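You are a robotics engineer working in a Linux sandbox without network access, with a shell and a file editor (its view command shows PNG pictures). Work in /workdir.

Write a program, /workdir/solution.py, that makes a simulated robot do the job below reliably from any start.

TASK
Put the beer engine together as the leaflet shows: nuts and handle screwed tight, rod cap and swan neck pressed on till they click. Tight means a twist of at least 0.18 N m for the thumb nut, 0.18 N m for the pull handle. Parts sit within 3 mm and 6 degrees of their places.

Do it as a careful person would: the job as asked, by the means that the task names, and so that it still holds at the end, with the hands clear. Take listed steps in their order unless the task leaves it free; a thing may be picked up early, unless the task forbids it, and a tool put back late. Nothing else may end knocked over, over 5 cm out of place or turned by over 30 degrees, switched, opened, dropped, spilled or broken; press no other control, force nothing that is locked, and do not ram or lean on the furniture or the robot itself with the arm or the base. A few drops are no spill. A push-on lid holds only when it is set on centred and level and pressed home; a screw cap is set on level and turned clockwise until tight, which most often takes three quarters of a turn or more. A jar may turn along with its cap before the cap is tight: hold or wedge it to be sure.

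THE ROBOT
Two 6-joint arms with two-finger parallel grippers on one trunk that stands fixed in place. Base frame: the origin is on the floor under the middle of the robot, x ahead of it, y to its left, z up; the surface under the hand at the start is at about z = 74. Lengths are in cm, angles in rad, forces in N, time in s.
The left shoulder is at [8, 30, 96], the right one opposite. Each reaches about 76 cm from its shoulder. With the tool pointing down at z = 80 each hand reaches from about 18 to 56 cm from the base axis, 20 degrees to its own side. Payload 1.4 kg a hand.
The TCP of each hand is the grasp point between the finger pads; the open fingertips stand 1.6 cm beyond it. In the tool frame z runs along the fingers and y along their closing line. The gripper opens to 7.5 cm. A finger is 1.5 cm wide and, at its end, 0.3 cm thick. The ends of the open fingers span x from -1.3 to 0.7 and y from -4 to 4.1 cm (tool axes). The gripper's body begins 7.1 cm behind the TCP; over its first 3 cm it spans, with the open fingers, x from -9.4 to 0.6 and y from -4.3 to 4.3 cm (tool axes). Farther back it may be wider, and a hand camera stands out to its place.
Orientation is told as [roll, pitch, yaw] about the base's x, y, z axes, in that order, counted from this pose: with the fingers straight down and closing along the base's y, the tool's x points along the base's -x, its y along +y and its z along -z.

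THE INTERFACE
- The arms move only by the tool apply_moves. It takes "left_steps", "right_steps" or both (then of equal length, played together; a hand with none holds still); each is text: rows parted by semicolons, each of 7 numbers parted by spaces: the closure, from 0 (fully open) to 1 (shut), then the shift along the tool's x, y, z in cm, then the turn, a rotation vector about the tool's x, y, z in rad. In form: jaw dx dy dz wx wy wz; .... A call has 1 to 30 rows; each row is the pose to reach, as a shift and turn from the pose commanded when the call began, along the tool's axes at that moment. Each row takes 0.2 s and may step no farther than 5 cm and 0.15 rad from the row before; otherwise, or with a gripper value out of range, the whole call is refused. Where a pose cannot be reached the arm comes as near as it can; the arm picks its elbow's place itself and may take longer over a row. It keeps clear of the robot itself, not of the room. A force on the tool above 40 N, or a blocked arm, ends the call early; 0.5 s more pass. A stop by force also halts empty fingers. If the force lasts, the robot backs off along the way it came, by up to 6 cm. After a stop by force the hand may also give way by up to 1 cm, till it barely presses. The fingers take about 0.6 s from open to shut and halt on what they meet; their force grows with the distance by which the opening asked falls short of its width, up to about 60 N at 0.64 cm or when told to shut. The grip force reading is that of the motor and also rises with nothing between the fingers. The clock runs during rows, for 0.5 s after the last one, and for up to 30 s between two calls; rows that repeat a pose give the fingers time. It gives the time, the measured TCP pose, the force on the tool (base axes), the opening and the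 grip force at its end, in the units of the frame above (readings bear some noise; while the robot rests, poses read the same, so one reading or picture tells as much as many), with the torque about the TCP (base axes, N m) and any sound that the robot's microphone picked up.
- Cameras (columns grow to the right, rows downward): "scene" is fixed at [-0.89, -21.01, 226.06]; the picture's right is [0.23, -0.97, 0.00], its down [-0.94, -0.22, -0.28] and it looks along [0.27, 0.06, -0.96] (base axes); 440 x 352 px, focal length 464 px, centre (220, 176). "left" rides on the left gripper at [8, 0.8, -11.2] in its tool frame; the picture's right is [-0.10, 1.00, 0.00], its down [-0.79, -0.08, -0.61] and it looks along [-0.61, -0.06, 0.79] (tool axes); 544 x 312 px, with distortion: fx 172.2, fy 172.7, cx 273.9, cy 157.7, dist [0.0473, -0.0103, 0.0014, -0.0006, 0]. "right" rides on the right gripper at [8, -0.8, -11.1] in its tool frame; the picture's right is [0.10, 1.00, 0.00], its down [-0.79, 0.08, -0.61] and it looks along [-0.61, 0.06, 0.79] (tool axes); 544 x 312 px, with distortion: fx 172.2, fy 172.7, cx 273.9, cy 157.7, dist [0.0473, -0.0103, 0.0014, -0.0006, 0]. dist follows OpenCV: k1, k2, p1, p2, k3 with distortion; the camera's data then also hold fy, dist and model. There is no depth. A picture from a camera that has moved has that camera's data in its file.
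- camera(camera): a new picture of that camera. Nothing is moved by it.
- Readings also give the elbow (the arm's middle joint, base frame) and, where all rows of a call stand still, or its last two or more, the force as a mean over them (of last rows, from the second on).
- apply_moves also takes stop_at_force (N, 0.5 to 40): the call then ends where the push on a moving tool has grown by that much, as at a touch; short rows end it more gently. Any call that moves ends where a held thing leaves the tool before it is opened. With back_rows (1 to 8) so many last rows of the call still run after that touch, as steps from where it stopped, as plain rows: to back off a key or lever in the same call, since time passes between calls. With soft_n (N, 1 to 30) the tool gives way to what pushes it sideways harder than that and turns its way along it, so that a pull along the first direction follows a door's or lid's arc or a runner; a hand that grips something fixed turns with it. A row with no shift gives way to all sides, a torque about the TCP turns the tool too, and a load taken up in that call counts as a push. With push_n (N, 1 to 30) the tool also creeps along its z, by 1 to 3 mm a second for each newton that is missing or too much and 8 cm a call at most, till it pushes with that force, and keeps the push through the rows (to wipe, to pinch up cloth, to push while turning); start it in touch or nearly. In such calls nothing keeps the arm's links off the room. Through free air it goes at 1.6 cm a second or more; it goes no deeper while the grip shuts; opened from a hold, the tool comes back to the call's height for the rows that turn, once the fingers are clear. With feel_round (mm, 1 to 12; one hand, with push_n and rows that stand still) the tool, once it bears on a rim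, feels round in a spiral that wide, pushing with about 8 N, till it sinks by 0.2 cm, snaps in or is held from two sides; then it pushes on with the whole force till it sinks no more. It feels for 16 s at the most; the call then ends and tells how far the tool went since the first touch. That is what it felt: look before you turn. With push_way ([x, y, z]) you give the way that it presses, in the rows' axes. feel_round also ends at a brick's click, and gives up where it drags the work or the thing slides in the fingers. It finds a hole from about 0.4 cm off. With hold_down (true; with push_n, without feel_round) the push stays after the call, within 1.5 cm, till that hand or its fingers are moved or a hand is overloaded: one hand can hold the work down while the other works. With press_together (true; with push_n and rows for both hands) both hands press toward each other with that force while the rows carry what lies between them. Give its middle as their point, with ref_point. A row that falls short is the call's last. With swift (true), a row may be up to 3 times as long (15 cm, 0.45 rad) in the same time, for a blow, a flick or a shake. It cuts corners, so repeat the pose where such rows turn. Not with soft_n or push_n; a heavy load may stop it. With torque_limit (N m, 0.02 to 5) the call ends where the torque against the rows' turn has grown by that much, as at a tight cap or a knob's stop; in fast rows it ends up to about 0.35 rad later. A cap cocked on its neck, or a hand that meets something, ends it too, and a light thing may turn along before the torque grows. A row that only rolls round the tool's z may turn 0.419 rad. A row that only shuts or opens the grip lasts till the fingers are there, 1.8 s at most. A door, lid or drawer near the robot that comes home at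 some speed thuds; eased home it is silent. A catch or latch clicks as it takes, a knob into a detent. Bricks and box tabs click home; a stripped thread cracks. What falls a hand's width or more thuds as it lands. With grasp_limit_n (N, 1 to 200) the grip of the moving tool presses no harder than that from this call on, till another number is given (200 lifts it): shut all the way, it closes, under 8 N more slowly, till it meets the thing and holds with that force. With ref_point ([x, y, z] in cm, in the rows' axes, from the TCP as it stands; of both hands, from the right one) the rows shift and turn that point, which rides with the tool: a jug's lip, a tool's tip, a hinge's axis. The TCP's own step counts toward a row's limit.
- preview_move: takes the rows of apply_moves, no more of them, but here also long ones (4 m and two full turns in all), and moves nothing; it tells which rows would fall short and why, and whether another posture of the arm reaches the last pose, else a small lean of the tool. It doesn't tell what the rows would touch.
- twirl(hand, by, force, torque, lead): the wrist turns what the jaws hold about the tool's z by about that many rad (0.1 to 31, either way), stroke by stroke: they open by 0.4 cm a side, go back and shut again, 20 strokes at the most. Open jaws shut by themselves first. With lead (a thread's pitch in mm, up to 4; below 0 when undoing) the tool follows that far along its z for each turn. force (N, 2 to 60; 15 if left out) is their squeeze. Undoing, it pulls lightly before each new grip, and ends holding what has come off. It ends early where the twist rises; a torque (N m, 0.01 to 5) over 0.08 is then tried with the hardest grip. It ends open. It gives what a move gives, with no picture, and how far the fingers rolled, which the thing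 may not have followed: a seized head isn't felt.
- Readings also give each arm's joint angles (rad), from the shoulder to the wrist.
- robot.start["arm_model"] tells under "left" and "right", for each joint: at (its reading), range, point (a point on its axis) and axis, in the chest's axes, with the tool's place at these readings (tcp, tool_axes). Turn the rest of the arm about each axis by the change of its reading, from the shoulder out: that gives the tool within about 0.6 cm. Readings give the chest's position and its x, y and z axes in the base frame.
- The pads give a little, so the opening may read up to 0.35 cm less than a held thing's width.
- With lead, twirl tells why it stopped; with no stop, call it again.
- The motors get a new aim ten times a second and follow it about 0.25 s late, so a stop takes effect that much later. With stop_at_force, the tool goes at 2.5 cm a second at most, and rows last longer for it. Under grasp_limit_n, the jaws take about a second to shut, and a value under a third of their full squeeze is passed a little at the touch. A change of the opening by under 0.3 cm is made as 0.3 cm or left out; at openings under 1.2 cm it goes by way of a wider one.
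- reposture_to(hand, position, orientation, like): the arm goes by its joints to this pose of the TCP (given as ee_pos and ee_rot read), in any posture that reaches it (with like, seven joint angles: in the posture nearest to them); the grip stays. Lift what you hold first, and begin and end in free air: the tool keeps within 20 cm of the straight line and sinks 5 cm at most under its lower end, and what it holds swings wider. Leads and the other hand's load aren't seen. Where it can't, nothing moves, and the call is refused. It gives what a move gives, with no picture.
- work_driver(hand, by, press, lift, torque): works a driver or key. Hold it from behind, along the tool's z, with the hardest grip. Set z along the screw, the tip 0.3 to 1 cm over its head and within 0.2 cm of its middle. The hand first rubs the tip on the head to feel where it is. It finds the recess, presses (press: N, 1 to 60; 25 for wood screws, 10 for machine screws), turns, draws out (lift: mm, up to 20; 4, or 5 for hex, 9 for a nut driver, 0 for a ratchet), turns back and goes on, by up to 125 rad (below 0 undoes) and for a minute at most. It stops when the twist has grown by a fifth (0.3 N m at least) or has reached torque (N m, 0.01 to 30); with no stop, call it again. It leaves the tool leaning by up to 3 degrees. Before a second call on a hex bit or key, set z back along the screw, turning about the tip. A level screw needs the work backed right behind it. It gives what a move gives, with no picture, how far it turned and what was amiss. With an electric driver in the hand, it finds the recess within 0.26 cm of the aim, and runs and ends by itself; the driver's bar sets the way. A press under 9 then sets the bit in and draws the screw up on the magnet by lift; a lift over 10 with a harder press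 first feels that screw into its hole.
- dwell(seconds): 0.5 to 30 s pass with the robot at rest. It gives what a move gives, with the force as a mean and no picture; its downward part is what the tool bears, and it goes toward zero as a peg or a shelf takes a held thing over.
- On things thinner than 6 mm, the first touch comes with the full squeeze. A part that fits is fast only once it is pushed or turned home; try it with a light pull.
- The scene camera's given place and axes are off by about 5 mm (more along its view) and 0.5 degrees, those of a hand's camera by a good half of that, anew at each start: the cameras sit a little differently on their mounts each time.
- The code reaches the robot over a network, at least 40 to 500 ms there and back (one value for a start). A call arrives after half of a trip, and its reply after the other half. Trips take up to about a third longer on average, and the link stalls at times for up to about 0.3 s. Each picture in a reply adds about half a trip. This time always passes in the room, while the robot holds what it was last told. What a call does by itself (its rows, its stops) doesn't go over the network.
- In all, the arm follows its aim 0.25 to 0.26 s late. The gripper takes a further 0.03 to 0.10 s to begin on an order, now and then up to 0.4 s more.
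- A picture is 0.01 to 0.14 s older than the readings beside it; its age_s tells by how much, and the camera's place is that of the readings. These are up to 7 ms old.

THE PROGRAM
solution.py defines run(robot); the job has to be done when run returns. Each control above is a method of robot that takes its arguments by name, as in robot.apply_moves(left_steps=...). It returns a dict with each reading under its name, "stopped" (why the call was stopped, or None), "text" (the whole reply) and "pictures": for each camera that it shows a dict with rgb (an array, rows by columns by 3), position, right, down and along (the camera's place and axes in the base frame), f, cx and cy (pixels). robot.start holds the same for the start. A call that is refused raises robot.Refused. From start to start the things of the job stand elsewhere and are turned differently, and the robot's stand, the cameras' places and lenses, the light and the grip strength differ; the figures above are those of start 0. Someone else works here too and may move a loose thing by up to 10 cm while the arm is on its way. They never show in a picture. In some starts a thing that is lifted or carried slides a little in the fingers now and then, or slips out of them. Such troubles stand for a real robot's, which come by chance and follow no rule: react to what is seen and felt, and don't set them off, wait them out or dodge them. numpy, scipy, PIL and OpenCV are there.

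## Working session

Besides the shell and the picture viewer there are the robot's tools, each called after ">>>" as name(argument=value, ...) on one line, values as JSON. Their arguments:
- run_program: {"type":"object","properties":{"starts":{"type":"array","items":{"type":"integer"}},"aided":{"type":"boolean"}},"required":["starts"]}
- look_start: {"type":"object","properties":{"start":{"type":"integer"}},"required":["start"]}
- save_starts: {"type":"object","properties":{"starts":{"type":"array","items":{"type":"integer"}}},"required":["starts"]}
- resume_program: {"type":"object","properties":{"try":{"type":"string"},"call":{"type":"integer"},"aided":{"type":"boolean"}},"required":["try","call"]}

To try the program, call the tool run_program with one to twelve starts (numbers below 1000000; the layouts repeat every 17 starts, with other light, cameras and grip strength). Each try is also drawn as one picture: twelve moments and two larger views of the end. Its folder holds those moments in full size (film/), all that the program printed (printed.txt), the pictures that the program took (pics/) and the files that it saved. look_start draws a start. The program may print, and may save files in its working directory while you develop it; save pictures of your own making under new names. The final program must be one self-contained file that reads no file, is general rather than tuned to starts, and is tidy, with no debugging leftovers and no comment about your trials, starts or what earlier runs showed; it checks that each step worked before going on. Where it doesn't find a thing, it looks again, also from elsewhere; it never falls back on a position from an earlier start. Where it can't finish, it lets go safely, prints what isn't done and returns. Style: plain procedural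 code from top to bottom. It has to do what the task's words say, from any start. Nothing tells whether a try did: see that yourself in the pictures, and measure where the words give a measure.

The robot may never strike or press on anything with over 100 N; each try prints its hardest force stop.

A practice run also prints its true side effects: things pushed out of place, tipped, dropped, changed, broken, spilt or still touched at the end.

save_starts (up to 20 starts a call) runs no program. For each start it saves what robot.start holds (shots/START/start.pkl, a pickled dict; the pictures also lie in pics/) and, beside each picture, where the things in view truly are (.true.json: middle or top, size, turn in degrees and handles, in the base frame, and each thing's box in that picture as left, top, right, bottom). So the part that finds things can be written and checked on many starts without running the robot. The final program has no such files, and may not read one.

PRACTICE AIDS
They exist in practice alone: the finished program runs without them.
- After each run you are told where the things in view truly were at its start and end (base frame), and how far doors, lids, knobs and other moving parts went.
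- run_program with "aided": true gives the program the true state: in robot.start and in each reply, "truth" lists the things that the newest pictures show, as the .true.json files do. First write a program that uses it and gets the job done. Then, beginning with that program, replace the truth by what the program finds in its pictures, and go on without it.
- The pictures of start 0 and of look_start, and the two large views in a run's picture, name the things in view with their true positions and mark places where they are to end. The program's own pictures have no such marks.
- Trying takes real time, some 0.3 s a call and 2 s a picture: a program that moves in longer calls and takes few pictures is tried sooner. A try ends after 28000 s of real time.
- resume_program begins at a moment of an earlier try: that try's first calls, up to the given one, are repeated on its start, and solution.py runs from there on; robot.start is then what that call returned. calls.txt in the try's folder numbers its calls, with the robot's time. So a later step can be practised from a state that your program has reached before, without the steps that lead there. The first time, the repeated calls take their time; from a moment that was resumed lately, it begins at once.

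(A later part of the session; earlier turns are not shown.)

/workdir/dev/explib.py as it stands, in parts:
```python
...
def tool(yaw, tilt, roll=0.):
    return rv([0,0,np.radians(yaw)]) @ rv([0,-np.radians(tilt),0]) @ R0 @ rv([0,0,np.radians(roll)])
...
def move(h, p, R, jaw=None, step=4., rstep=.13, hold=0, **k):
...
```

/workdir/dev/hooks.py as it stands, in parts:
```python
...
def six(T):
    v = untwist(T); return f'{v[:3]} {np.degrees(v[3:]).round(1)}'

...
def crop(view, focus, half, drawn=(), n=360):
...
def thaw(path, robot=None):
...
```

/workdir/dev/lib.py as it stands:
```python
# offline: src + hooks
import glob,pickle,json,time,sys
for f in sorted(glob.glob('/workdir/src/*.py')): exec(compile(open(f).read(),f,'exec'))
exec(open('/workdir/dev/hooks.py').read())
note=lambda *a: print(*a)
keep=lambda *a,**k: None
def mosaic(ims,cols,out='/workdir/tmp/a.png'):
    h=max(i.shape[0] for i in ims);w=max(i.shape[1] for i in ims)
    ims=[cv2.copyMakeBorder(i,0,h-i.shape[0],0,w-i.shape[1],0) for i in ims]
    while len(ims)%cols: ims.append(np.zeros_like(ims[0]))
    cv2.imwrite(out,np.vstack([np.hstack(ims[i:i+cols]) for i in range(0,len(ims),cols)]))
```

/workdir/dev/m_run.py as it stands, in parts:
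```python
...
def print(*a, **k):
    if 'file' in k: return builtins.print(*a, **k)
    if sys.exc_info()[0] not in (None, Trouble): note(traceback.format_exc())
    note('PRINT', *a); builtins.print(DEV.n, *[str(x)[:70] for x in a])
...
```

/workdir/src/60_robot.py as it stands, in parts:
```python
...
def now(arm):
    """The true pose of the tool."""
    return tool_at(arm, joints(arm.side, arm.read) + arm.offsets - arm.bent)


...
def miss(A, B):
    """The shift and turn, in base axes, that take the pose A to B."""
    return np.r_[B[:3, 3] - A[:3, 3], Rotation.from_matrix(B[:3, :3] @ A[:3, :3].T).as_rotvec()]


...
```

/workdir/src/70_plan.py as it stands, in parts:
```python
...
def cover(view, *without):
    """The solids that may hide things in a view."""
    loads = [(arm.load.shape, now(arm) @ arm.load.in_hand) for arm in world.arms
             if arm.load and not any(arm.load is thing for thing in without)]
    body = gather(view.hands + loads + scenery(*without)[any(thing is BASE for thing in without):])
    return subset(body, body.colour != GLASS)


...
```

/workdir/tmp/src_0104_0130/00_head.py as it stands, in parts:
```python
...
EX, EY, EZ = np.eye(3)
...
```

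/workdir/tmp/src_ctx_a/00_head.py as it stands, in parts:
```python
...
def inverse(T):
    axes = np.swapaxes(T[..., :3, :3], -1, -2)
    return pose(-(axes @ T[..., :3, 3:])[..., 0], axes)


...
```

```bash
cd /workdir && python3 dev/lg.py 49:33 | cut -c1-140;  python3 dev/lg.py 49:33 195 262 all | grep "  \. r" | sed -E 's/  \. r//; s/ w .*//; s/ at//' | tr '\n' ';'
```

```text
== 049_start33
171 STEP 3 piston (92, 0)
171 PLAN piston right score 1.07 final True width .96 tilt 65 az 10 G [-1.08 . 8.9]
182 load .63 [201] e-t [.41 -.29 .12] tt 1 z [76.1, 88.2]
185 load .67 [198] e-t [.49 -.3 .22] tt 2 z [84.7, 96.9]
187 INHAND piston [.04 .02 -.2] [-. 1.3 -.2]
187 m [.34 -.5 10.87] z[-.7 1.9] yaw99.8 sc [.53 .62 .2 .49 .56 .46] e-t [.38 -.46 .07] tt 1 z [84.7, 96.9] 
190 m [.01 -.1 10.17] z[-.3 .7] yaw99.9 sc [.48 .59 .17 .48 .67 .48] e-t [.35 -.37 .07] tt 1 z [84.0, 96.1] 
193 m [-.02 -.04 10.17] z[-.1 .2] yaw99.9 sc [.5 .6 .19 .48 .7 .5] e-t [.36 -.37 .07] tt 1 z [84.0, 96.2] 
196 m [-.14 .03 10.19] z[.2 -.2] yaw100.2 sc [.51 .6 .18 .49 .64 .48] e-t [.29 -.47 .09] tt 1 z [84.0, 96.2] 
202 m [.04 .08 9.76] z[-. .3] yaw100.2 sc [.53 .57 .18 .48 .51 .42] e-t [.29 -.42 .06] tt 0 z [83.6, 95.7] 
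212 m [.11 .02 9.99] z[.2 1.] yaw100.2 sc [.55 .58 .07 .48 .69 .47] e-t [.3 -.42 .09] tt 1 z [83.8, 95.9] 
215 m [.07 -.02 10.16] z[.1 .5] yaw100.3 sc [.54 .6 .12 .48 .65 .41] e-t [.31 -.36 .06] tt 0 z [84.0, 96.1] 
218 m [.03 -.04 10.26] z[. .4] yaw100.1 sc [.51 .6 .14 .48 .66 .35] e-t [.37 -.43 .06] tt 0 z [84.2, 96.2] 
224 m [.02 .36 9.72] z[-.1 -.7] yaw99.6 sc [.47 .6 .13 .49 .38 .36] e-t [.46 -.49 .12] tt 1 z [83.5, 95.7] 
234 m [.02 .12 9.74] z[-.4 .3] yaw99.9 sc [.48 .55 .19 .48 .59 .37] e-t [.33 -.47 .14] tt 1 z [83.6, 95.7] 
247 m [-.03 .07 9.02] z[-.7 .8] yaw99.7 sc [.48 .58 .17 .48 .53 .47] e-t [.33 -.39 .12] tt 1 z [82.8, 95.0] 
255 m [.01 . 8.88] z[-.6 1.7] yaw99.6 sc [.49 .56 .27 .48 .54 .45] e-t [.26 -.43 .08] tt 2 z [82.7, 94.9] 
274 m [-.02 .07 3.98] z[-.9 3.7] yaw99.4 sc [.54 .54 .23 .47 .56 .18] e-t [.33 -.37 -.04] tt 4 z [77.8, 90.2] 
289 m [-1.51 3.66 18.03] z[8.1 -18.3] yaw98.9 sc [. .61 . .52 .1 .07] e-t [.22 -.83 .05] tt 21 z [90.9, 104.3] 
322 m [.14 1.34 26.89] z[8.2 -23.3] yaw98.0 sc [. .58 . .52 .37 .05] e-t [.49 -.7 .3] tt 26 z [99.3, 112.8] 
370 m [-.1 .99 26.41] z[9.2 -23.2] yaw98.1 sc [. .55 . .52 .27 .06] e-t [.24 -.76 .01] tt 28 z [99.1, 112.5] 
418 m [-.1 1.24 26.51] z[8.7 -23.7] yaw97.9 sc [. .55 . .52 .42 .08] e-t [.24 -.4 .2] tt 26 z [99.0, 112.4] 
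418 PRINT piston: the piston does not go home
419  . r 11 at [2.95 -6.19 38.87] F [0 0 0] w .9 right hand out of reach, approached as far as the arm can: row 3 (row 3: joint 4 at its end
420 load .61 [161] e-t [.32 -.62 .15] tt 39 z [104.7, 117.8]
423 load .63 [156] e-t [.24 -.32 .24] tt 1 z [85.3, 97.5]
425 INHAND piston [.14 .03 -1.16] [-.1 15. -.3]
425 m [-.01 .24 11.49] z[-.1 -1.7] yaw90.1 sc [.54 .59 . .4 .46 .12] e-t [.14 -.37 .09] tt 1 z [85.3, 97.5] 
428 m [-.17 .2 10.58] z[-.2 1.9] yaw90.3 sc [.53 .62 .07 .4 .5 .14] e-t [.37 -.5 .18] tt 1 z [84.4, 96.5] 
431 m [-.08 .42 10.24] z[.4 -1.1] yaw89.8 sc [.49 .61 .07 .41 .53 .15] e-t [.29 -.35 .04] tt 1 z [84.1, 96.2] 
434 m [-.04 .31 10.31] z[.1 -.4] yaw89.9 sc [.52 .63 .1 .4 .52 .14] e-t [.34 -.35 .01] tt 0 z [84.2, 96.3] 
438 m [-.01 .16 9.14] z[-.3 .3] yaw89.9 sc [.51 .59 .11 .33 .47 .05] e-t [.27 -.35 .04] tt 0 z [83.1, 95.2] 
456 m [-.02 -.08 3.88] z[-.7 1.6] yaw89.9 sc [.58 .6 .45 .41 .5 .25] e-t [.37 -.4 -.02] tt 1 z [77.8, 90.0] 
456 SEATED piston .1 [-.02 -.08 3.88] z[-.7 1.6] yaw89.9
461 CHECK piston [-.02 .03 3.81] z[.1 .4] yaw-.0 sc [.51 .63] e-t [.25 -.38 .01] tt 0 z [77.8, 89.9]
461 PRINT done
197 4 [.2 -.75 18.59] F [-1 0 2];198 3 [.19 -.64 18.53] F [-5 -2 6];199 2 [.01 -.62 18.68] F [3 0 7];200 2 [.1 -.54 18.73] F [-2 -1 5];203 5 [.19 -.68 18.48] F [-4 -1 4];204 2 [.21 -.63 18.46] F [-2 0 6];205 2 [.04 -.59 18.64] F [1 -1 5];206 2 [.09 -.49 18.71] F [-1 1 6];207 1 [-.02 -.59 18.69] F [2 0 10];208 1 [.12 -.51 18.76] F [1 1 11];209 1 [.09 -.54 18.79] F [4 1 12];210 3 [.28 -.61 18.86] F [-4 -2 -2];213 6 [.01 -.87 19.] F [0 0 -1];216 5 [.14 -.83 19.1] F [0 0 0];219 4 [.14 -.87 18.5] F [-2 -1 1];220 4 [.04 -.67 18.41] F [-4 -2 3];221 1 [.1 -.59 18.51] F [-1 -1 6];222 2 [.17 -.53 18.63] F [0 0 7];225 5 [.17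 -.52 18.43] F [-2 -1 4];226 1 [.12 -.5 18.44] F [-5 -1 3];227 2 [.11 -.48 18.55] F [-2 -1 2];228 1 [.26 -.43 18.61] F [2 1 7];229 1 [.28 -.48 18.66] F [6 2 6];230 1 [.19 -.52 18.74] F [5 2 10];231 1 [.19 -.59 18.72] F [3 0 11];232 3 [.11 -.6 18.5] F [-5 -3 -2];235 4 [. -.35 18.4] F [1 0 1];236 1 [.03 -.33 18.46] F [1 0 2];237 1 [.19 -.35 18.59] F [4 2 2];238 1 [.11 -.4 18.55] F [-1 -1 7];239 1 [.17 -.4 18.5] F [1 2 9];240 1 [.05 -.4 18.51] F [0 -1 12];241 1 [.11 -.37 18.48] F [2 0 15];242 1 [.19 -.44 18.13] F [3 2 16];243 2 [.18 -.48 18.04] F [3 1 16];244 1 [.01 -.65 17.9] F [2 1 14];245 3 [-.01 -.61 17.77] F [-6 -2 -1];248 4 [.06 -.4 17.68] F [-3 -1 3];249 1 [.14 -.34 17.72] F [-1 0 3];250 1 [.07 -.35 17.84] F [2 0 3];251 1 [.07 -.4 17.89] F [4 2 5];252 1 [.17 -.42 17.82] F [1 0 7];253 2 [.12 -.48 17.74] F [-1 0 -4];256 4 [.08 -.31 17.56] F [-3 -2 3];257 2 [.08 -.29 17.7] F [1 0 5];258 2 [.1 -.32 17.83] F [4 1 4];259 1 [.19 -.29 17.77] F [0 2 7];260 1 [-.03 -.33 17.79] F [2 0 10];261 1 [.03 -.48 17.8] F [5 1 12];262 1 [.21 -.67 17.56] F [4 1 14];
```

```bash
cd /workdir && python3 dev/lg.py 49:33 262 289 all | grep "  \. r" | sed -E 's/  \. r//; s/ w [0-9.]+//; s/ at//' | cut -c1-100 | tr '\n' ';'; awk '$1>=270 && $1<=282 {print $1,"aim",$12,$13,$14,"read",$18,$19,$20}' runs/049_start33/moves.txt; grep -n "^LOWEST\|^HIGHEST\|LOWEST," src/*.py
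```

```text
262 1 [.21 -.67 17.56] F [4 1 14] ;263 4 [.18 -.66 16.92] F [1 0 15] ;264 6 [.27 -.69 16.29] F [3 1 15] ;265 4 [.27 -.69 15.51] F [2 0 15] ;266 5 [.16 -.71 14.68] F [1 1 16] ;267 6 [.26 -.74 13.89] F [2 1 16] ;268 5 [.25 -.71 13.13] F [0 0 16] ;269 5 [.24 -.74 12.58] F [-6 -2 22] ;270 2 [.27 -.75 12.44] F [-6 -1 21] ;271 1 [.18 -.74 12.52] F [-5 -2 22] ;272 3 [.18 -.12 12.66] F [-5 -2 1] ;275 4 [.07 -.17 12.5] F [-4 -2 3] ;276 2 [.05 -.21 12.63] F [0 0 2] ;277 2 [.17 -.18 12.73] F [3 1 4] ;278 1 [.1 -.27 12.67] F [6 1 8] ;279 1 [.02 -.31 12.77] F [7 1 8] ;280 2 [.06 -.56 12.61] F [11 3 12] ;281 3 [.21 -.49 12.5] F [3 1 17] ;282 1 [.19 -.52 12.55] F [9 3 18] ;283 1 [.12 -.55 12.71] F [17 5 16] ;284 1 [.1 -.54 12.76] F [21 6 19] ;285 1 [.08 .11 14.27] F [1 0 6] ;286 10 [.18 -.77 14.56] F [8 3 1] ;287 5 [-.22 .3 25.88] F [2 1 -4] ;270 aim 0.70879 1.97206 -0.46767 read 0.68081 1.95257 -0.74345
271 aim 0.70938 1.97296 -0.4607 read 0.68006 1.95114 -0.74124
272 aim 0.6737 1.92911 -0.7714 read 0.68704 1.91566 -0.76249
275 aim 0.72 1.97597 -0.95075 read 0.72046 1.9654 -0.92971
276 aim 0.71979 1.98398 -0.88599 read 0.72043 1.97222 -0.93639
277 aim 0.71949 1.99175 -0.82223 read 0.71782 1.97357 -0.92608
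278 aim 0.72121 1.99914 -0.76287 read 0.71927 1.97839 -0.92505
279 aim 0.72903 2.0059 -0.71496 read 0.71712 1.98027 -0.91797
280 aim 0.72903 2.01337 -0.65166 read 0.71245 1.98972 -0.90472
281 aim 0.73935 2.01372 -0.65954 read 0.71612 1.98999 -0.90945
282 aim 0.74124 2.01495 -0.65098 read 0.71729 1.99417 -0.9199
src/50_hand.py:6:LOWEST = np.array([-2.0, -1.53, 0.42, -1.53, -1.53, -2.05])
src/50_hand.py:7:HIGHEST = np.array([2.0, 2.05, 3.0, 1.53, 1.53, 2.05])
```

```bash
cd /workdir && grep -E "^\[(28[4-7]|29[0-3]) " runs/049_start33/log.txt | cut -c1-250; awk '$1>=283 && $1<=293 {print $1,"aim",$11,$12,$13,$14,$15,$16,"read",$17,$18,$19,$20,$21,$22}' runs/049_start33/moves.txt; grep -E "^ *(28[4-7])\b" runs/049_start33/calls.txt | cut -c1-300
```

```text
[284 476s 367r]   . r 1  at [ 0.1  -0.54 12.76] F [21  6 19] w 0.9  
[285 477s 369r]   . r 1  at [ 0.08  0.11 14.27] F [1 0 6] w 0.9  
[286 480s 372r]   . r 10  at [ 0.18 -0.77 14.56] F [8 3 1] w 0.9  
[287 482s 375r]   . r 5  at [-0.22  0.3  25.88] F [ 2  1 -4] w 0.9  
[290 485s 379r]   . r 6  at [ 1.63 -4.07 36.59] F [-2  1 -1] w 0.9  
[291 491s 384r]   . r 24  at [ 2.14 -5.18 37.6 ] F [ 1  0 -3] w 0.9  
[292 497s 390r]   . r 24  at [ 2.53 -6.59 37.07] F [ 2  1 -2] w 0.9  
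[293 502s 394r]   . r 24  at [ 3.17 -8.22 36.76] F [ 2  1 -1] w 0.9  
283 aim 0.34754 0.74131 2.02234 -0.58785 -0.14365 0.06494 read 0.34601 0.71497 1.99741 -0.91602 -0.14666 0.07459
284 aim 0.34752 0.74134 2.02962 -0.52447 -0.14256 0.065 read 0.34512 0.71721 2.0014 -0.92034 -0.14274 0.07413
285 aim 0.34749 0.74409 2.03642 -0.46709 -0.14148 0.06505 read 0.34272 0.71575 1.99781 -0.96786 -0.14622 0.07488
286 aim 0.34745 0.70129 2.03901 -0.37738 -0.14066 0.06508 read 0.34416 0.66822 2.02441 -0.90117 -0.14181 0.08533
287 aim 0.34735 0.64642 1.97128 -0.87248 -0.14931 0.06465 read 0.34787 0.57874 2.03 -1.26792 -0.15205 0.07155
290 aim 0.35099 0.40689 1.89441 -0.6383 -0.15771 0.04436 read 0.34944 0.22842 2.13938 -1.11977 -0.16561 0.05084
293 aim 0.35116 0.31369 1.63643 0.13553 -0.15487 0.04518 read 0.34682 -0.03003 2.07022 -0.38316 -0.15767 0.05048
284 475.5 s apply_moves
285 477.1 s apply_moves
286 480.0 s apply_moves
287 481.8 s apply_moves
```

```bash
cd /workdir && cat > tmp/t5.py <<'E'
exec(open("dev/lib.py").read())
ims=[]
for f in sorted(glob.glob('runs/049_start33/ck/0[12]*v_measure*'))[3:-1]:
    d=thaw(f); part,views=d['part'],d['views']; arm=views[0].arm
    print(d['n'],'inhand G',inverse(part.in_hand)[:3,3],six(part.in_hand@part.move.G)[-18:],'tool-now',miss(now(arm),views[0].tool)[:3],arm.bearing)
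    if d['n'] in (196,234,255,274):
        ims.append(crop(views[1],views[0].tool[:3,3]-3*EZ,8,[(part.shape,part.T,cover(views[1],part))],400))
mosaic(ims,4)
E
OMP_NUM_THREADS=1 python3 tmp/t5.py
```

```text
196 inhand G [-0.85 -0.01  8.81] ] [-0.1  0.7 -0. ] tool-now [ 0. -0.  0.] 0.0
202 inhand G [-0.8  -0.02  8.78] ] [-0.   1.7 -0.2] tool-now [-0.11 -0.06 -0.21] 6.482790438581984
212 inhand G [-0.83 -0.01  8.78] ] [-0.1  2.3  0.1] tool-now [ 0.03  0.05 -0.04] 0.0
215 inhand G [-0.88 -0.01  8.79] ] [-0.1  2.3  0.1] tool-now [-0. -0. -0.] 0.0
218 inhand G [-0.87 -0.01  8.78] ] [-0.1  2.2  0.1] tool-now [0. 0. 0.] 0.0
224 inhand G [-0.85 -0.02  8.78] ] [-0.1  2.7  0. ] tool-now [-0.06  0.09 -0.13] 6.076352669138492
234 inhand G [-0.78 -0.03  8.75] ] [-0.1  3.2 -0.2] tool-now [ 0.01  0.02 -0.01] 0.0
247 inhand G [-0.8  -0.02  8.74] ] [-0.   3.9 -0.2] tool-now [ 0.01 -0.01 -0.01] 0.0
255 inhand G [-0.78 -0.02  8.69] ] [-0.   6.2 -0.2] tool-now [-0.02  0.1  -0.05] 0.0
274 inhand G [-0.76 -0.02  8.62] ] [-0.  11.1 -0.3] tool-now [0.04 0.2  0.05] 0.0
```

View /workdir/tmp/a.png

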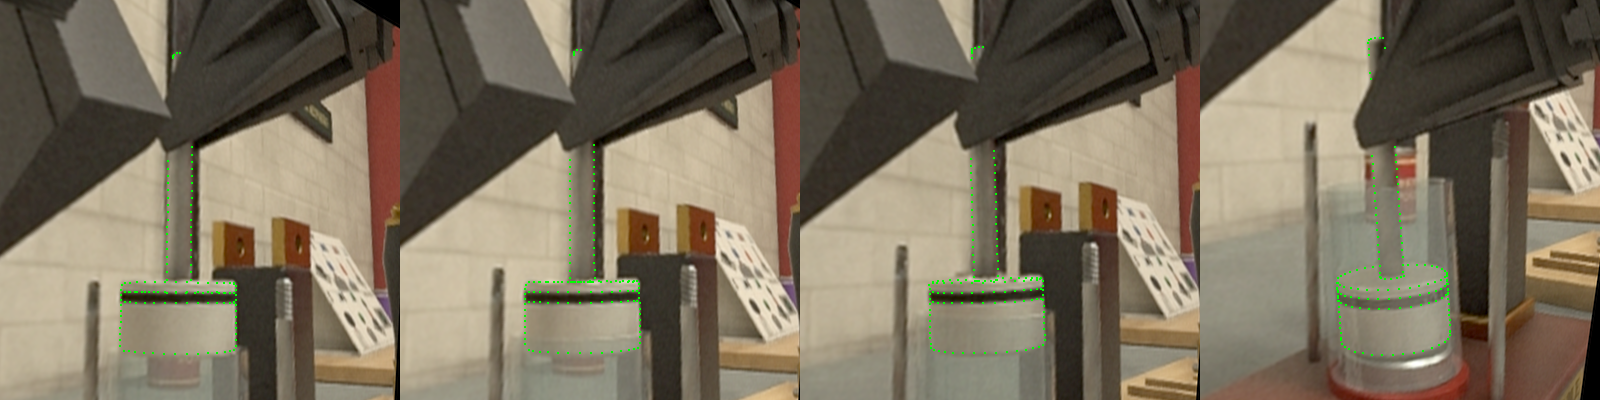

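```bash
cd /workdir && wc -l src/*.py
```

```text
    90 src/00_head.py
   159 src/10_shapes.py
    37 src/20_arm.py
   174 src/30_vision.py
   175 src/40_models.py
   113 src/50_hand.py
   174 src/60_robot.py
   387 src/70_plan.py
   153 src/72_find.py
    85 src/75_calibrate.py
   158 src/78_survey.py
   202 src/80_handle.py
   147 src/85_seat.py
   198 src/86_finish.py
    41 src/88_steps.py
   136 src/90_main.py
  2429 total
```

```bash
cd /workdir && cat src/60_robot.py src/85_seat.py
```

```text
# ---------------------------------------------------------------- the robot

STIFFNESS = np.array([350, 330, 300, 12, 12, 12])
# Under a push, the links bend by this share of the joints' give, which the readings do not show.
FLEX = np.array([0.3, 0.3, 0.5, 0.065, 0.1, 0.05])
world = SimpleNamespace()


class Trouble(Exception):
    """A step did not go as planned."""


# The numerical searches raise the other two where they are left with nothing to choose from.
MISHAPS = (Trouble, ValueError, IndexError)


def new_arm(side, start):
    """An arm's record. Its true joints are the read ones plus offsets, and its true base is the stand."""
    read = read_pose(start, side)
    told = inverse(read) @ prepare(start["pictures"][side]).T
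    return SimpleNamespace(side=side, read=read, home=read, aim=read, lag=np.zeros(6), jaw=0.0, width=OPEN, load=None,
                           synced=9, bearing=0, bent=0, way_back=None, told=told, mount=told, offsets=np.zeros(6),
                           base=np.eye(4), stand=np.eye(4), balls=hand_balls(told))


def read_pose(reply, side):
    return pose(reply[side + "_ee_pos"], Rotation.from_euler("xyz", reply[side + "_ee_rot"]).as_matrix() @ DOWN)


def other(arm):
    return world.arms[arm.side == "left"]


def angles(arm, T):
    """The true joint angles that put the tool at true poses."""
    return joints(arm.side, inverse(arm.stand) @ T)


def tool_at(arm, q):
    return arm.stand @ links(arm.side, q)[-1]


def now(arm):
    """The true pose of the tool."""
    return tool_at(arm, joints(arm.side, arm.read) + arm.offsets - arm.bent)


def slack(arm, q):
    """How far true joint angles are from the ends of their ranges; negative out of reach. A stretched elbow counts less."""
    q = q - arm.offsets
    return np.nan_to_num(np.minimum((q - LOWEST) * (1, 1, 0.45, 1, 1, 1), HIGHEST - q).min(-1), nan=-1)


def miss(A, B):
    """The shift and turn, in base axes, that take the pose A to B."""
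    return np.r_[B[:3, 3] - A[:3, 3], Rotation.from_matrix(B[:3, :3] @ A[:3, :3].T).as_rotvec()]


def call(name, **arguments):
    try:
        reply = getattr(world.robot, name)(**arguments)
    except world.robot.Refused as refusal:
        raise Trouble(f"the robot refused: {refusal}")
    for sound in re.findall("snap|click|pop", reply.get("text", "").partition("heard:")[2]):
        world.clicked = sound != "pop"
    for arm in world.arms:
        if arm.side + "_ee_pos" in reply:
            arm.read, arm.width = read_pose(reply, arm.side), reply[arm.side + "_width"]
            arm.force, arm.torque = np.array(reply[arm.side + "_force"]), np.array(reply[arm.side + "_torque"])
    return reply


def play_rows(arm, aims, jaws=None, **options):
    """Runs the commanded pose through the aims, and the jaws through their closures if given; gives the last reply."""
    chain = np.concatenate([arm.aim[None], aims])
    steps = untwist(inverse(chain[:-1]) @ chain[1:])
    counts = np.maximum(length(steps[:, :3]) / 4.9, length(steps[:, 3:]) / 0.147).astype(int) + 1
    aims = np.concatenate([between(A, B, np.arange(1, n + 1) / n) for A, B, n in zip(chain, chain[1:], counts)])
    jaws = np.repeat(np.broadcast_to(arm.jaw if jaws is None else jaws, len(counts)), counts)
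    for batch in np.array_split(np.arange(len(aims)), (len(aims) + 29) // 30):
        rows = np.column_stack([jaws[batch], untwist(inverse(arm.aim) @ aims[batch])])
        text = "; ".join(" ".join(f"{v:.5f}" for v in row) for row in rows)
        reply = call("apply_moves", **{arm.side + "_steps": text}, **options)
        arm.aim, arm.jaw = aims[batch[-1]], jaws[batch[-1]]
        if reply["stopped"] or "out of reach" in reply["text"]:
            arm.aim, arm.lag, arm.synced, arm.bearing, arm.bent = arm.read, np.zeros(6), 0, 0, 0
            if reply["stopped"] and not ("torque_limit" in options and "torque" in reply["stopped"]):
                raise Trouble(f"the {arm.side} arm {reply['stopped']}")
            break
    return reply


def wind_up(arm, q, force):
    """How far the soft joints must be told beyond their angles to give a force at the tool."""
    frames = links(arm.side, q)
    axes = np.stack([frame[:, :3, :3] @ axis for frame, axis in zip(frames, JOINT_AXES)], 1)
    levers = (frames[-1][:, None, :3, 3] - np.stack([frame[:, :3, 3] for frame in frames[:-1]], 1)) / 100
    return np.sum(axes * np.cross(levers, np.reshape(force, (-1, 1, 3))), -1) / STIFFNESS


def softness(arm, way):
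    """How far the joints let the tool fall short for each newton that it pushes along the way."""
    q = angles(arm, now(arm))[None]
    return (tool_at(arm, q + wind_up(arm, q, way)) - tool_at(arm, q))[0, :3, 3] @ way


def send(arm, poses, force=(0, 0, 0), **options):
    """Runs the tool through true poses, a row for each, bearing on what it touches with the force."""
    q = angles(arm, np.reshape(poses, (-1, 4, 4))) - arm.offsets
    if np.isnan(q).any():
        raise Trouble(f"the {arm.side} arm cannot reach")
    bent = FLEX * wind_up(arm, q, force)
    q += bent + wind_up(arm, q, force + (arm.load.kind.weight if arm.load else 0) * EZ)
    arm.bearing, arm.bent = length(np.reshape(force, (-1, 3))[-1]), bent[-1]
    aims = links(arm.side, q)[-1]
    return play_rows(arm, pose(aims[:, :3, 3] + arm.lag[:3], turn(arm.lag[3:]) @ aims[:, :3, :3]), **options)


def resync(arm):
    """With the tool at rest in free air, learns anew where the robot was told to go after a stop."""
    if arm.synced < 4:
        arm.synced += 1
        arm.aim = between(arm.aim, arm.read, 1 / arm.synced)


def straight(A, B, step):
    """Poses on the straight way from A to B, at most the step apart."""
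    way = miss(A, B)
    n = int(max(length(way[:3]), 15 * length(way[3:])) / step) + 1
    return between(A, B, np.arange(1, n + 1) / n)


def glide(arm, T, step=1.5, **options):
    return send(arm, straight(now(arm), T, step), **options)


def learn_lag(arm, T, gain):
    """Notes by how much the tool came to rest off the pose, to make up for it in the moves that follow."""
    most = np.repeat([1.2, 0.04], 3)
    arm.lag = np.clip(arm.lag + gain * miss(now(arm), T), -most, most)


def settle(arm, T, within=0.06, rounds=2):
    """Takes up the joints' friction and sag until the readings put the tool at the pose."""
    for _ in range(rounds):
        error = miss(now(arm), T)
        if length(error[:3]) < within and length(error[3:]) < within / 8:
            break
        learn_lag(arm, T, 0.7)
        send(arm, T)


def set_jaws(arm, width, **options):
    arm.jaw = float(np.clip(1 - width / OPEN, 0, 1))
    return play_rows(arm, arm.aim[None], **options)


def arm_body(arm, T=None):
    """The solids of a hand and of its arm, with the tool at T or where it stands."""
    T = now(arm) if T is None else T
    limbs = [s for c, r in zip(*limb_balls(arm, angles(arm, T))) for s in disc(r, -0.8 * r, 0.8 * r, BLACK, pose(c))]
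    return [(shape([], unseen=hand_solids(arm.width, arm.mount)), T), (shape([], unseen=limbs), np.eye(4))]


def look(arm, picture=None):
    """A new picture of the hand's camera, at its calibrated place."""
    view = prepare(picture or call("camera", camera=arm.side)["pictures"][arm.side])
    arm.read = view.read = view.T @ inverse(arm.told)
    view.arm, view.tool = arm, now(arm)
    view.T = view.tool @ arm.mount
    view.hands = arm_body(arm)[:1] + arm_body(other(arm))
    return view


# ---------------------------------------------------------------- seating parts

def named(name):
    return next((thing for thing in world.things if thing.name == name), None)


def target(step, move, gap):
    """The pose of the part when it is the gap short of its seat, for one or many gaps."""
    off = np.zeros(3)
    if step.support and np.max(gap) > step.guided:
        off = (carry(step.support.T, [step.mate]) - carry(world.engine @ step.support.seat, [step.mate]))[0] * (1, 1, 0)
    return pose(off + move.aside + np.multiply.outer(gap, way_out(step))) @ move.place


def hold_at(arm, place):
    """The tool pose that puts the held part at a pose."""
    return place @ inverse(arm.load.in_hand)


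def gap_of(step, move, T=None):
    """How far a pose of the part is from the seat; without a pose, by the arm's readings."""
    T = now(move.arm) @ move.arm.load.in_hand if T is None else T
    return (T - move.place)[:3, 3] @ way_out(step)


def choose_stand(part, step, move):
    """Picks how the hand will stand at the seat, by how the part truly sits in it."""
    G, widths, worth = held_grips(part)
    score, tools, backs = seat_stands(move.arm, part, step, G, widths)
    score *= worth * (length((G - G[0])[:, :3, 3]) < 0.5) * (pace(G, G[0]) < 4)
    if score.max() <= 0:
        raise Trouble(f"the {part.name} sits badly in the hand")
    best = np.unravel_index(score.argmax(), score.shape)
    move.place, move.back, move.aside = tools[best] @ inverse(G[best[1]]), backs[best], np.zeros(3)


def bring(part, step, move):
    """Carries the part to before its seat and posts the other hand as a watcher."""
    arm, first = move.arm, step.entries[0]
    check_load(arm)
    arm.stand = arm.base
    choose_stand(part, step, move)
    hovers = first + np.array([1.5, 1.2, 0.9, 0.6])
    hover = hovers[np.argmax(slack(arm, angles(arm, hold_at(arm, target(step, move, hovers)))) > 0.02)]
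    places = target(step, move, [first, 0, hover])
    tools = hold_at(arm, places)
    travel(arm, tools[2])
    swept = [turned(tools[1], places[1], angle) for angle in np.arange(1, step.sweep, 5) * 5 * DEG]
    post_watcher(other(arm), part, places[:2], [*tools, pose(move.back) @ tools[1], *swept])
    check_load(arm)
    measure(arm, step.support, afresh=True)
    move.in_hand = part.in_hand


def line_up(step, move, gap, within=0.12, rounds=3):
    """Brings the held part straight before its seat, by what both cameras show.

    It always comes in along the way to the seat, so that the joints' friction acts as it will further on.
    """
    arm = move.arm
    for gain in (0.9, 0.6, 0.6, 0.6)[:rounds]:
        goals = hold_at(arm, target(step, move, gap + np.array([0.4, 0.25, 0.1, 0])))
        send(arm, np.concatenate([straight(now(arm), goals[0], 0.8), goals]))
        learn_lag(arm, goals[-1], gain)
        measure(arm, step.support)
        error = miss(arm.load.T, target(step, move, gap))
        if length(np.cross(error[:3], way_out(step))) < within and length(error[3:]) < 0.025:
            return


def advance(step, move, gap, most):
    """Moves the held part along its way until the readings put it at the gap, or the most force does not move it.

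    A part that sticks is moved on by force, as aiming far ahead of it would bend the wrist and cock the part.
    """
    arm, way = move.arm, -way_out(step)
    soft, here = softness(arm, way), gap_of(step, move)
    told, bearing, force, gone = here, 0, 0, 0.3
    while here > gap + 0.08 and not world.clicked:
        goal = max(here - np.clip(0.25 + gone, 0.25, 0.7), gap)
        limit = max(most - (here - goal) / soft, 0)
        force, rows = min(force, limit), int(abs(told - goal) / 0.16) + 2
        send(arm, hold_at(arm, target(step, move, np.linspace(told, goal, rows)[1:])),
             np.outer(np.linspace(bearing, force, rows)[1:], way))
        gone, here, told, bearing = here - gap_of(step, move), gap_of(step, move), goal, force
        if gone < 0.08 and force > limit - 1:
            return
        force = max(force + 0.8 * (here - goal) / soft + 2.3 * (gone < 0.08), 0)


def seen_gap(part, step, move):
    """Eases the push, which bends the arm, and measures the gap in new pictures."""
    if move.arm.bearing > 7:
        glide(move.arm, hold_at(move.arm, target(step, move, gap_of(step, move))))
    measure(move.arm, step.support, bearing=True)
    return gap_of(step, move, part.T)


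def enter(part, step, move, entry):
    """Tries with light touches, on a spiral round the aim, until the part has found the hole or peg at this gap."""
    for attempt in range(14):
        move.aside = (world.engine @ step.seat @ spin(EZ, 2.4 * attempt))[:3, 0] * 0.07 * (np.sign(attempt) + np.sqrt(attempt))
        line_up(step, move, entry + 0.3, rounds=2 if attempt else 3)
        if pace(inverse(part.in_hand), inverse(move.in_hand)) > 3.5:
            raise Trouble(f"the {part.name} has turned in the hand")
        for most in (7 + attempt / 4, 14, 21, 28)[:4 if step.tight else 2]:
            advance(step, move, max(entry - 0.9, -0.15), most)
            gap = seen_gap(part, step, move)
            if gap < max(entry - 0.5, step.home) or world.clicked:
                return gap
            if gap > entry - 0.25:
                break
        if attempt > 3 and not part.sure:
            break
    raise Trouble(f"the {part.name} does not find its way in")


def insert(part, step, move):
    """Leads the part past each place where it has to enter, and on till it is home; gives the gap that is left."""
    move.arm.way_back = (step.entries[0] + 1) * way_out(step)
    gap = enter(part, step, move, step.entries[0])
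    for entry in step.entries[1:]:
        advance(step, move, entry + 0.7, 10)
        gap = enter(part, step, move, entry)
    for most in (10, 18, 26, 26, 32, 32)[:6 if step.tight else 3]:
        if not world.clicked and (gap > step.home / (2 if step.tight else 1) or most == 10 and step.finish is release):
            with suppress(Trouble):
                advance(step, move, gap_of(step, move) - max(gap, 0) - 0.3, most)
            gap = seen_gap(part, step, move)
    if gap > step.home + 0.5 * step.pressed and not world.clicked:
        raise Trouble(f"the {part.name} does not go home")
    return gap


def check_seat(part):
    """Finds a part that was let go at its seat with both cameras; it may sit askew."""
    views = [look(arm) for arm in world.arms]
    for view in views:
        locate(view, CAMERA_PLAY, part)
    sights = [(view, cover(view, part)) for view in views]
    found = fit(sights, part.shape, part.T, part.T @ pose(part.kind.middle), (0.12, 0.12, 0.22, 0.03, 0.03, 0.03), 5, True)
    askew = fit(sights, part.shape, part.T, part.T, (0.25, 0.25, 0.5, 0.13, 0.13, 0.06), 8, True)
    found = askew if askew.score > found.score + 0.18 else found
    part.T, found.views = found.T, views
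    return found
```

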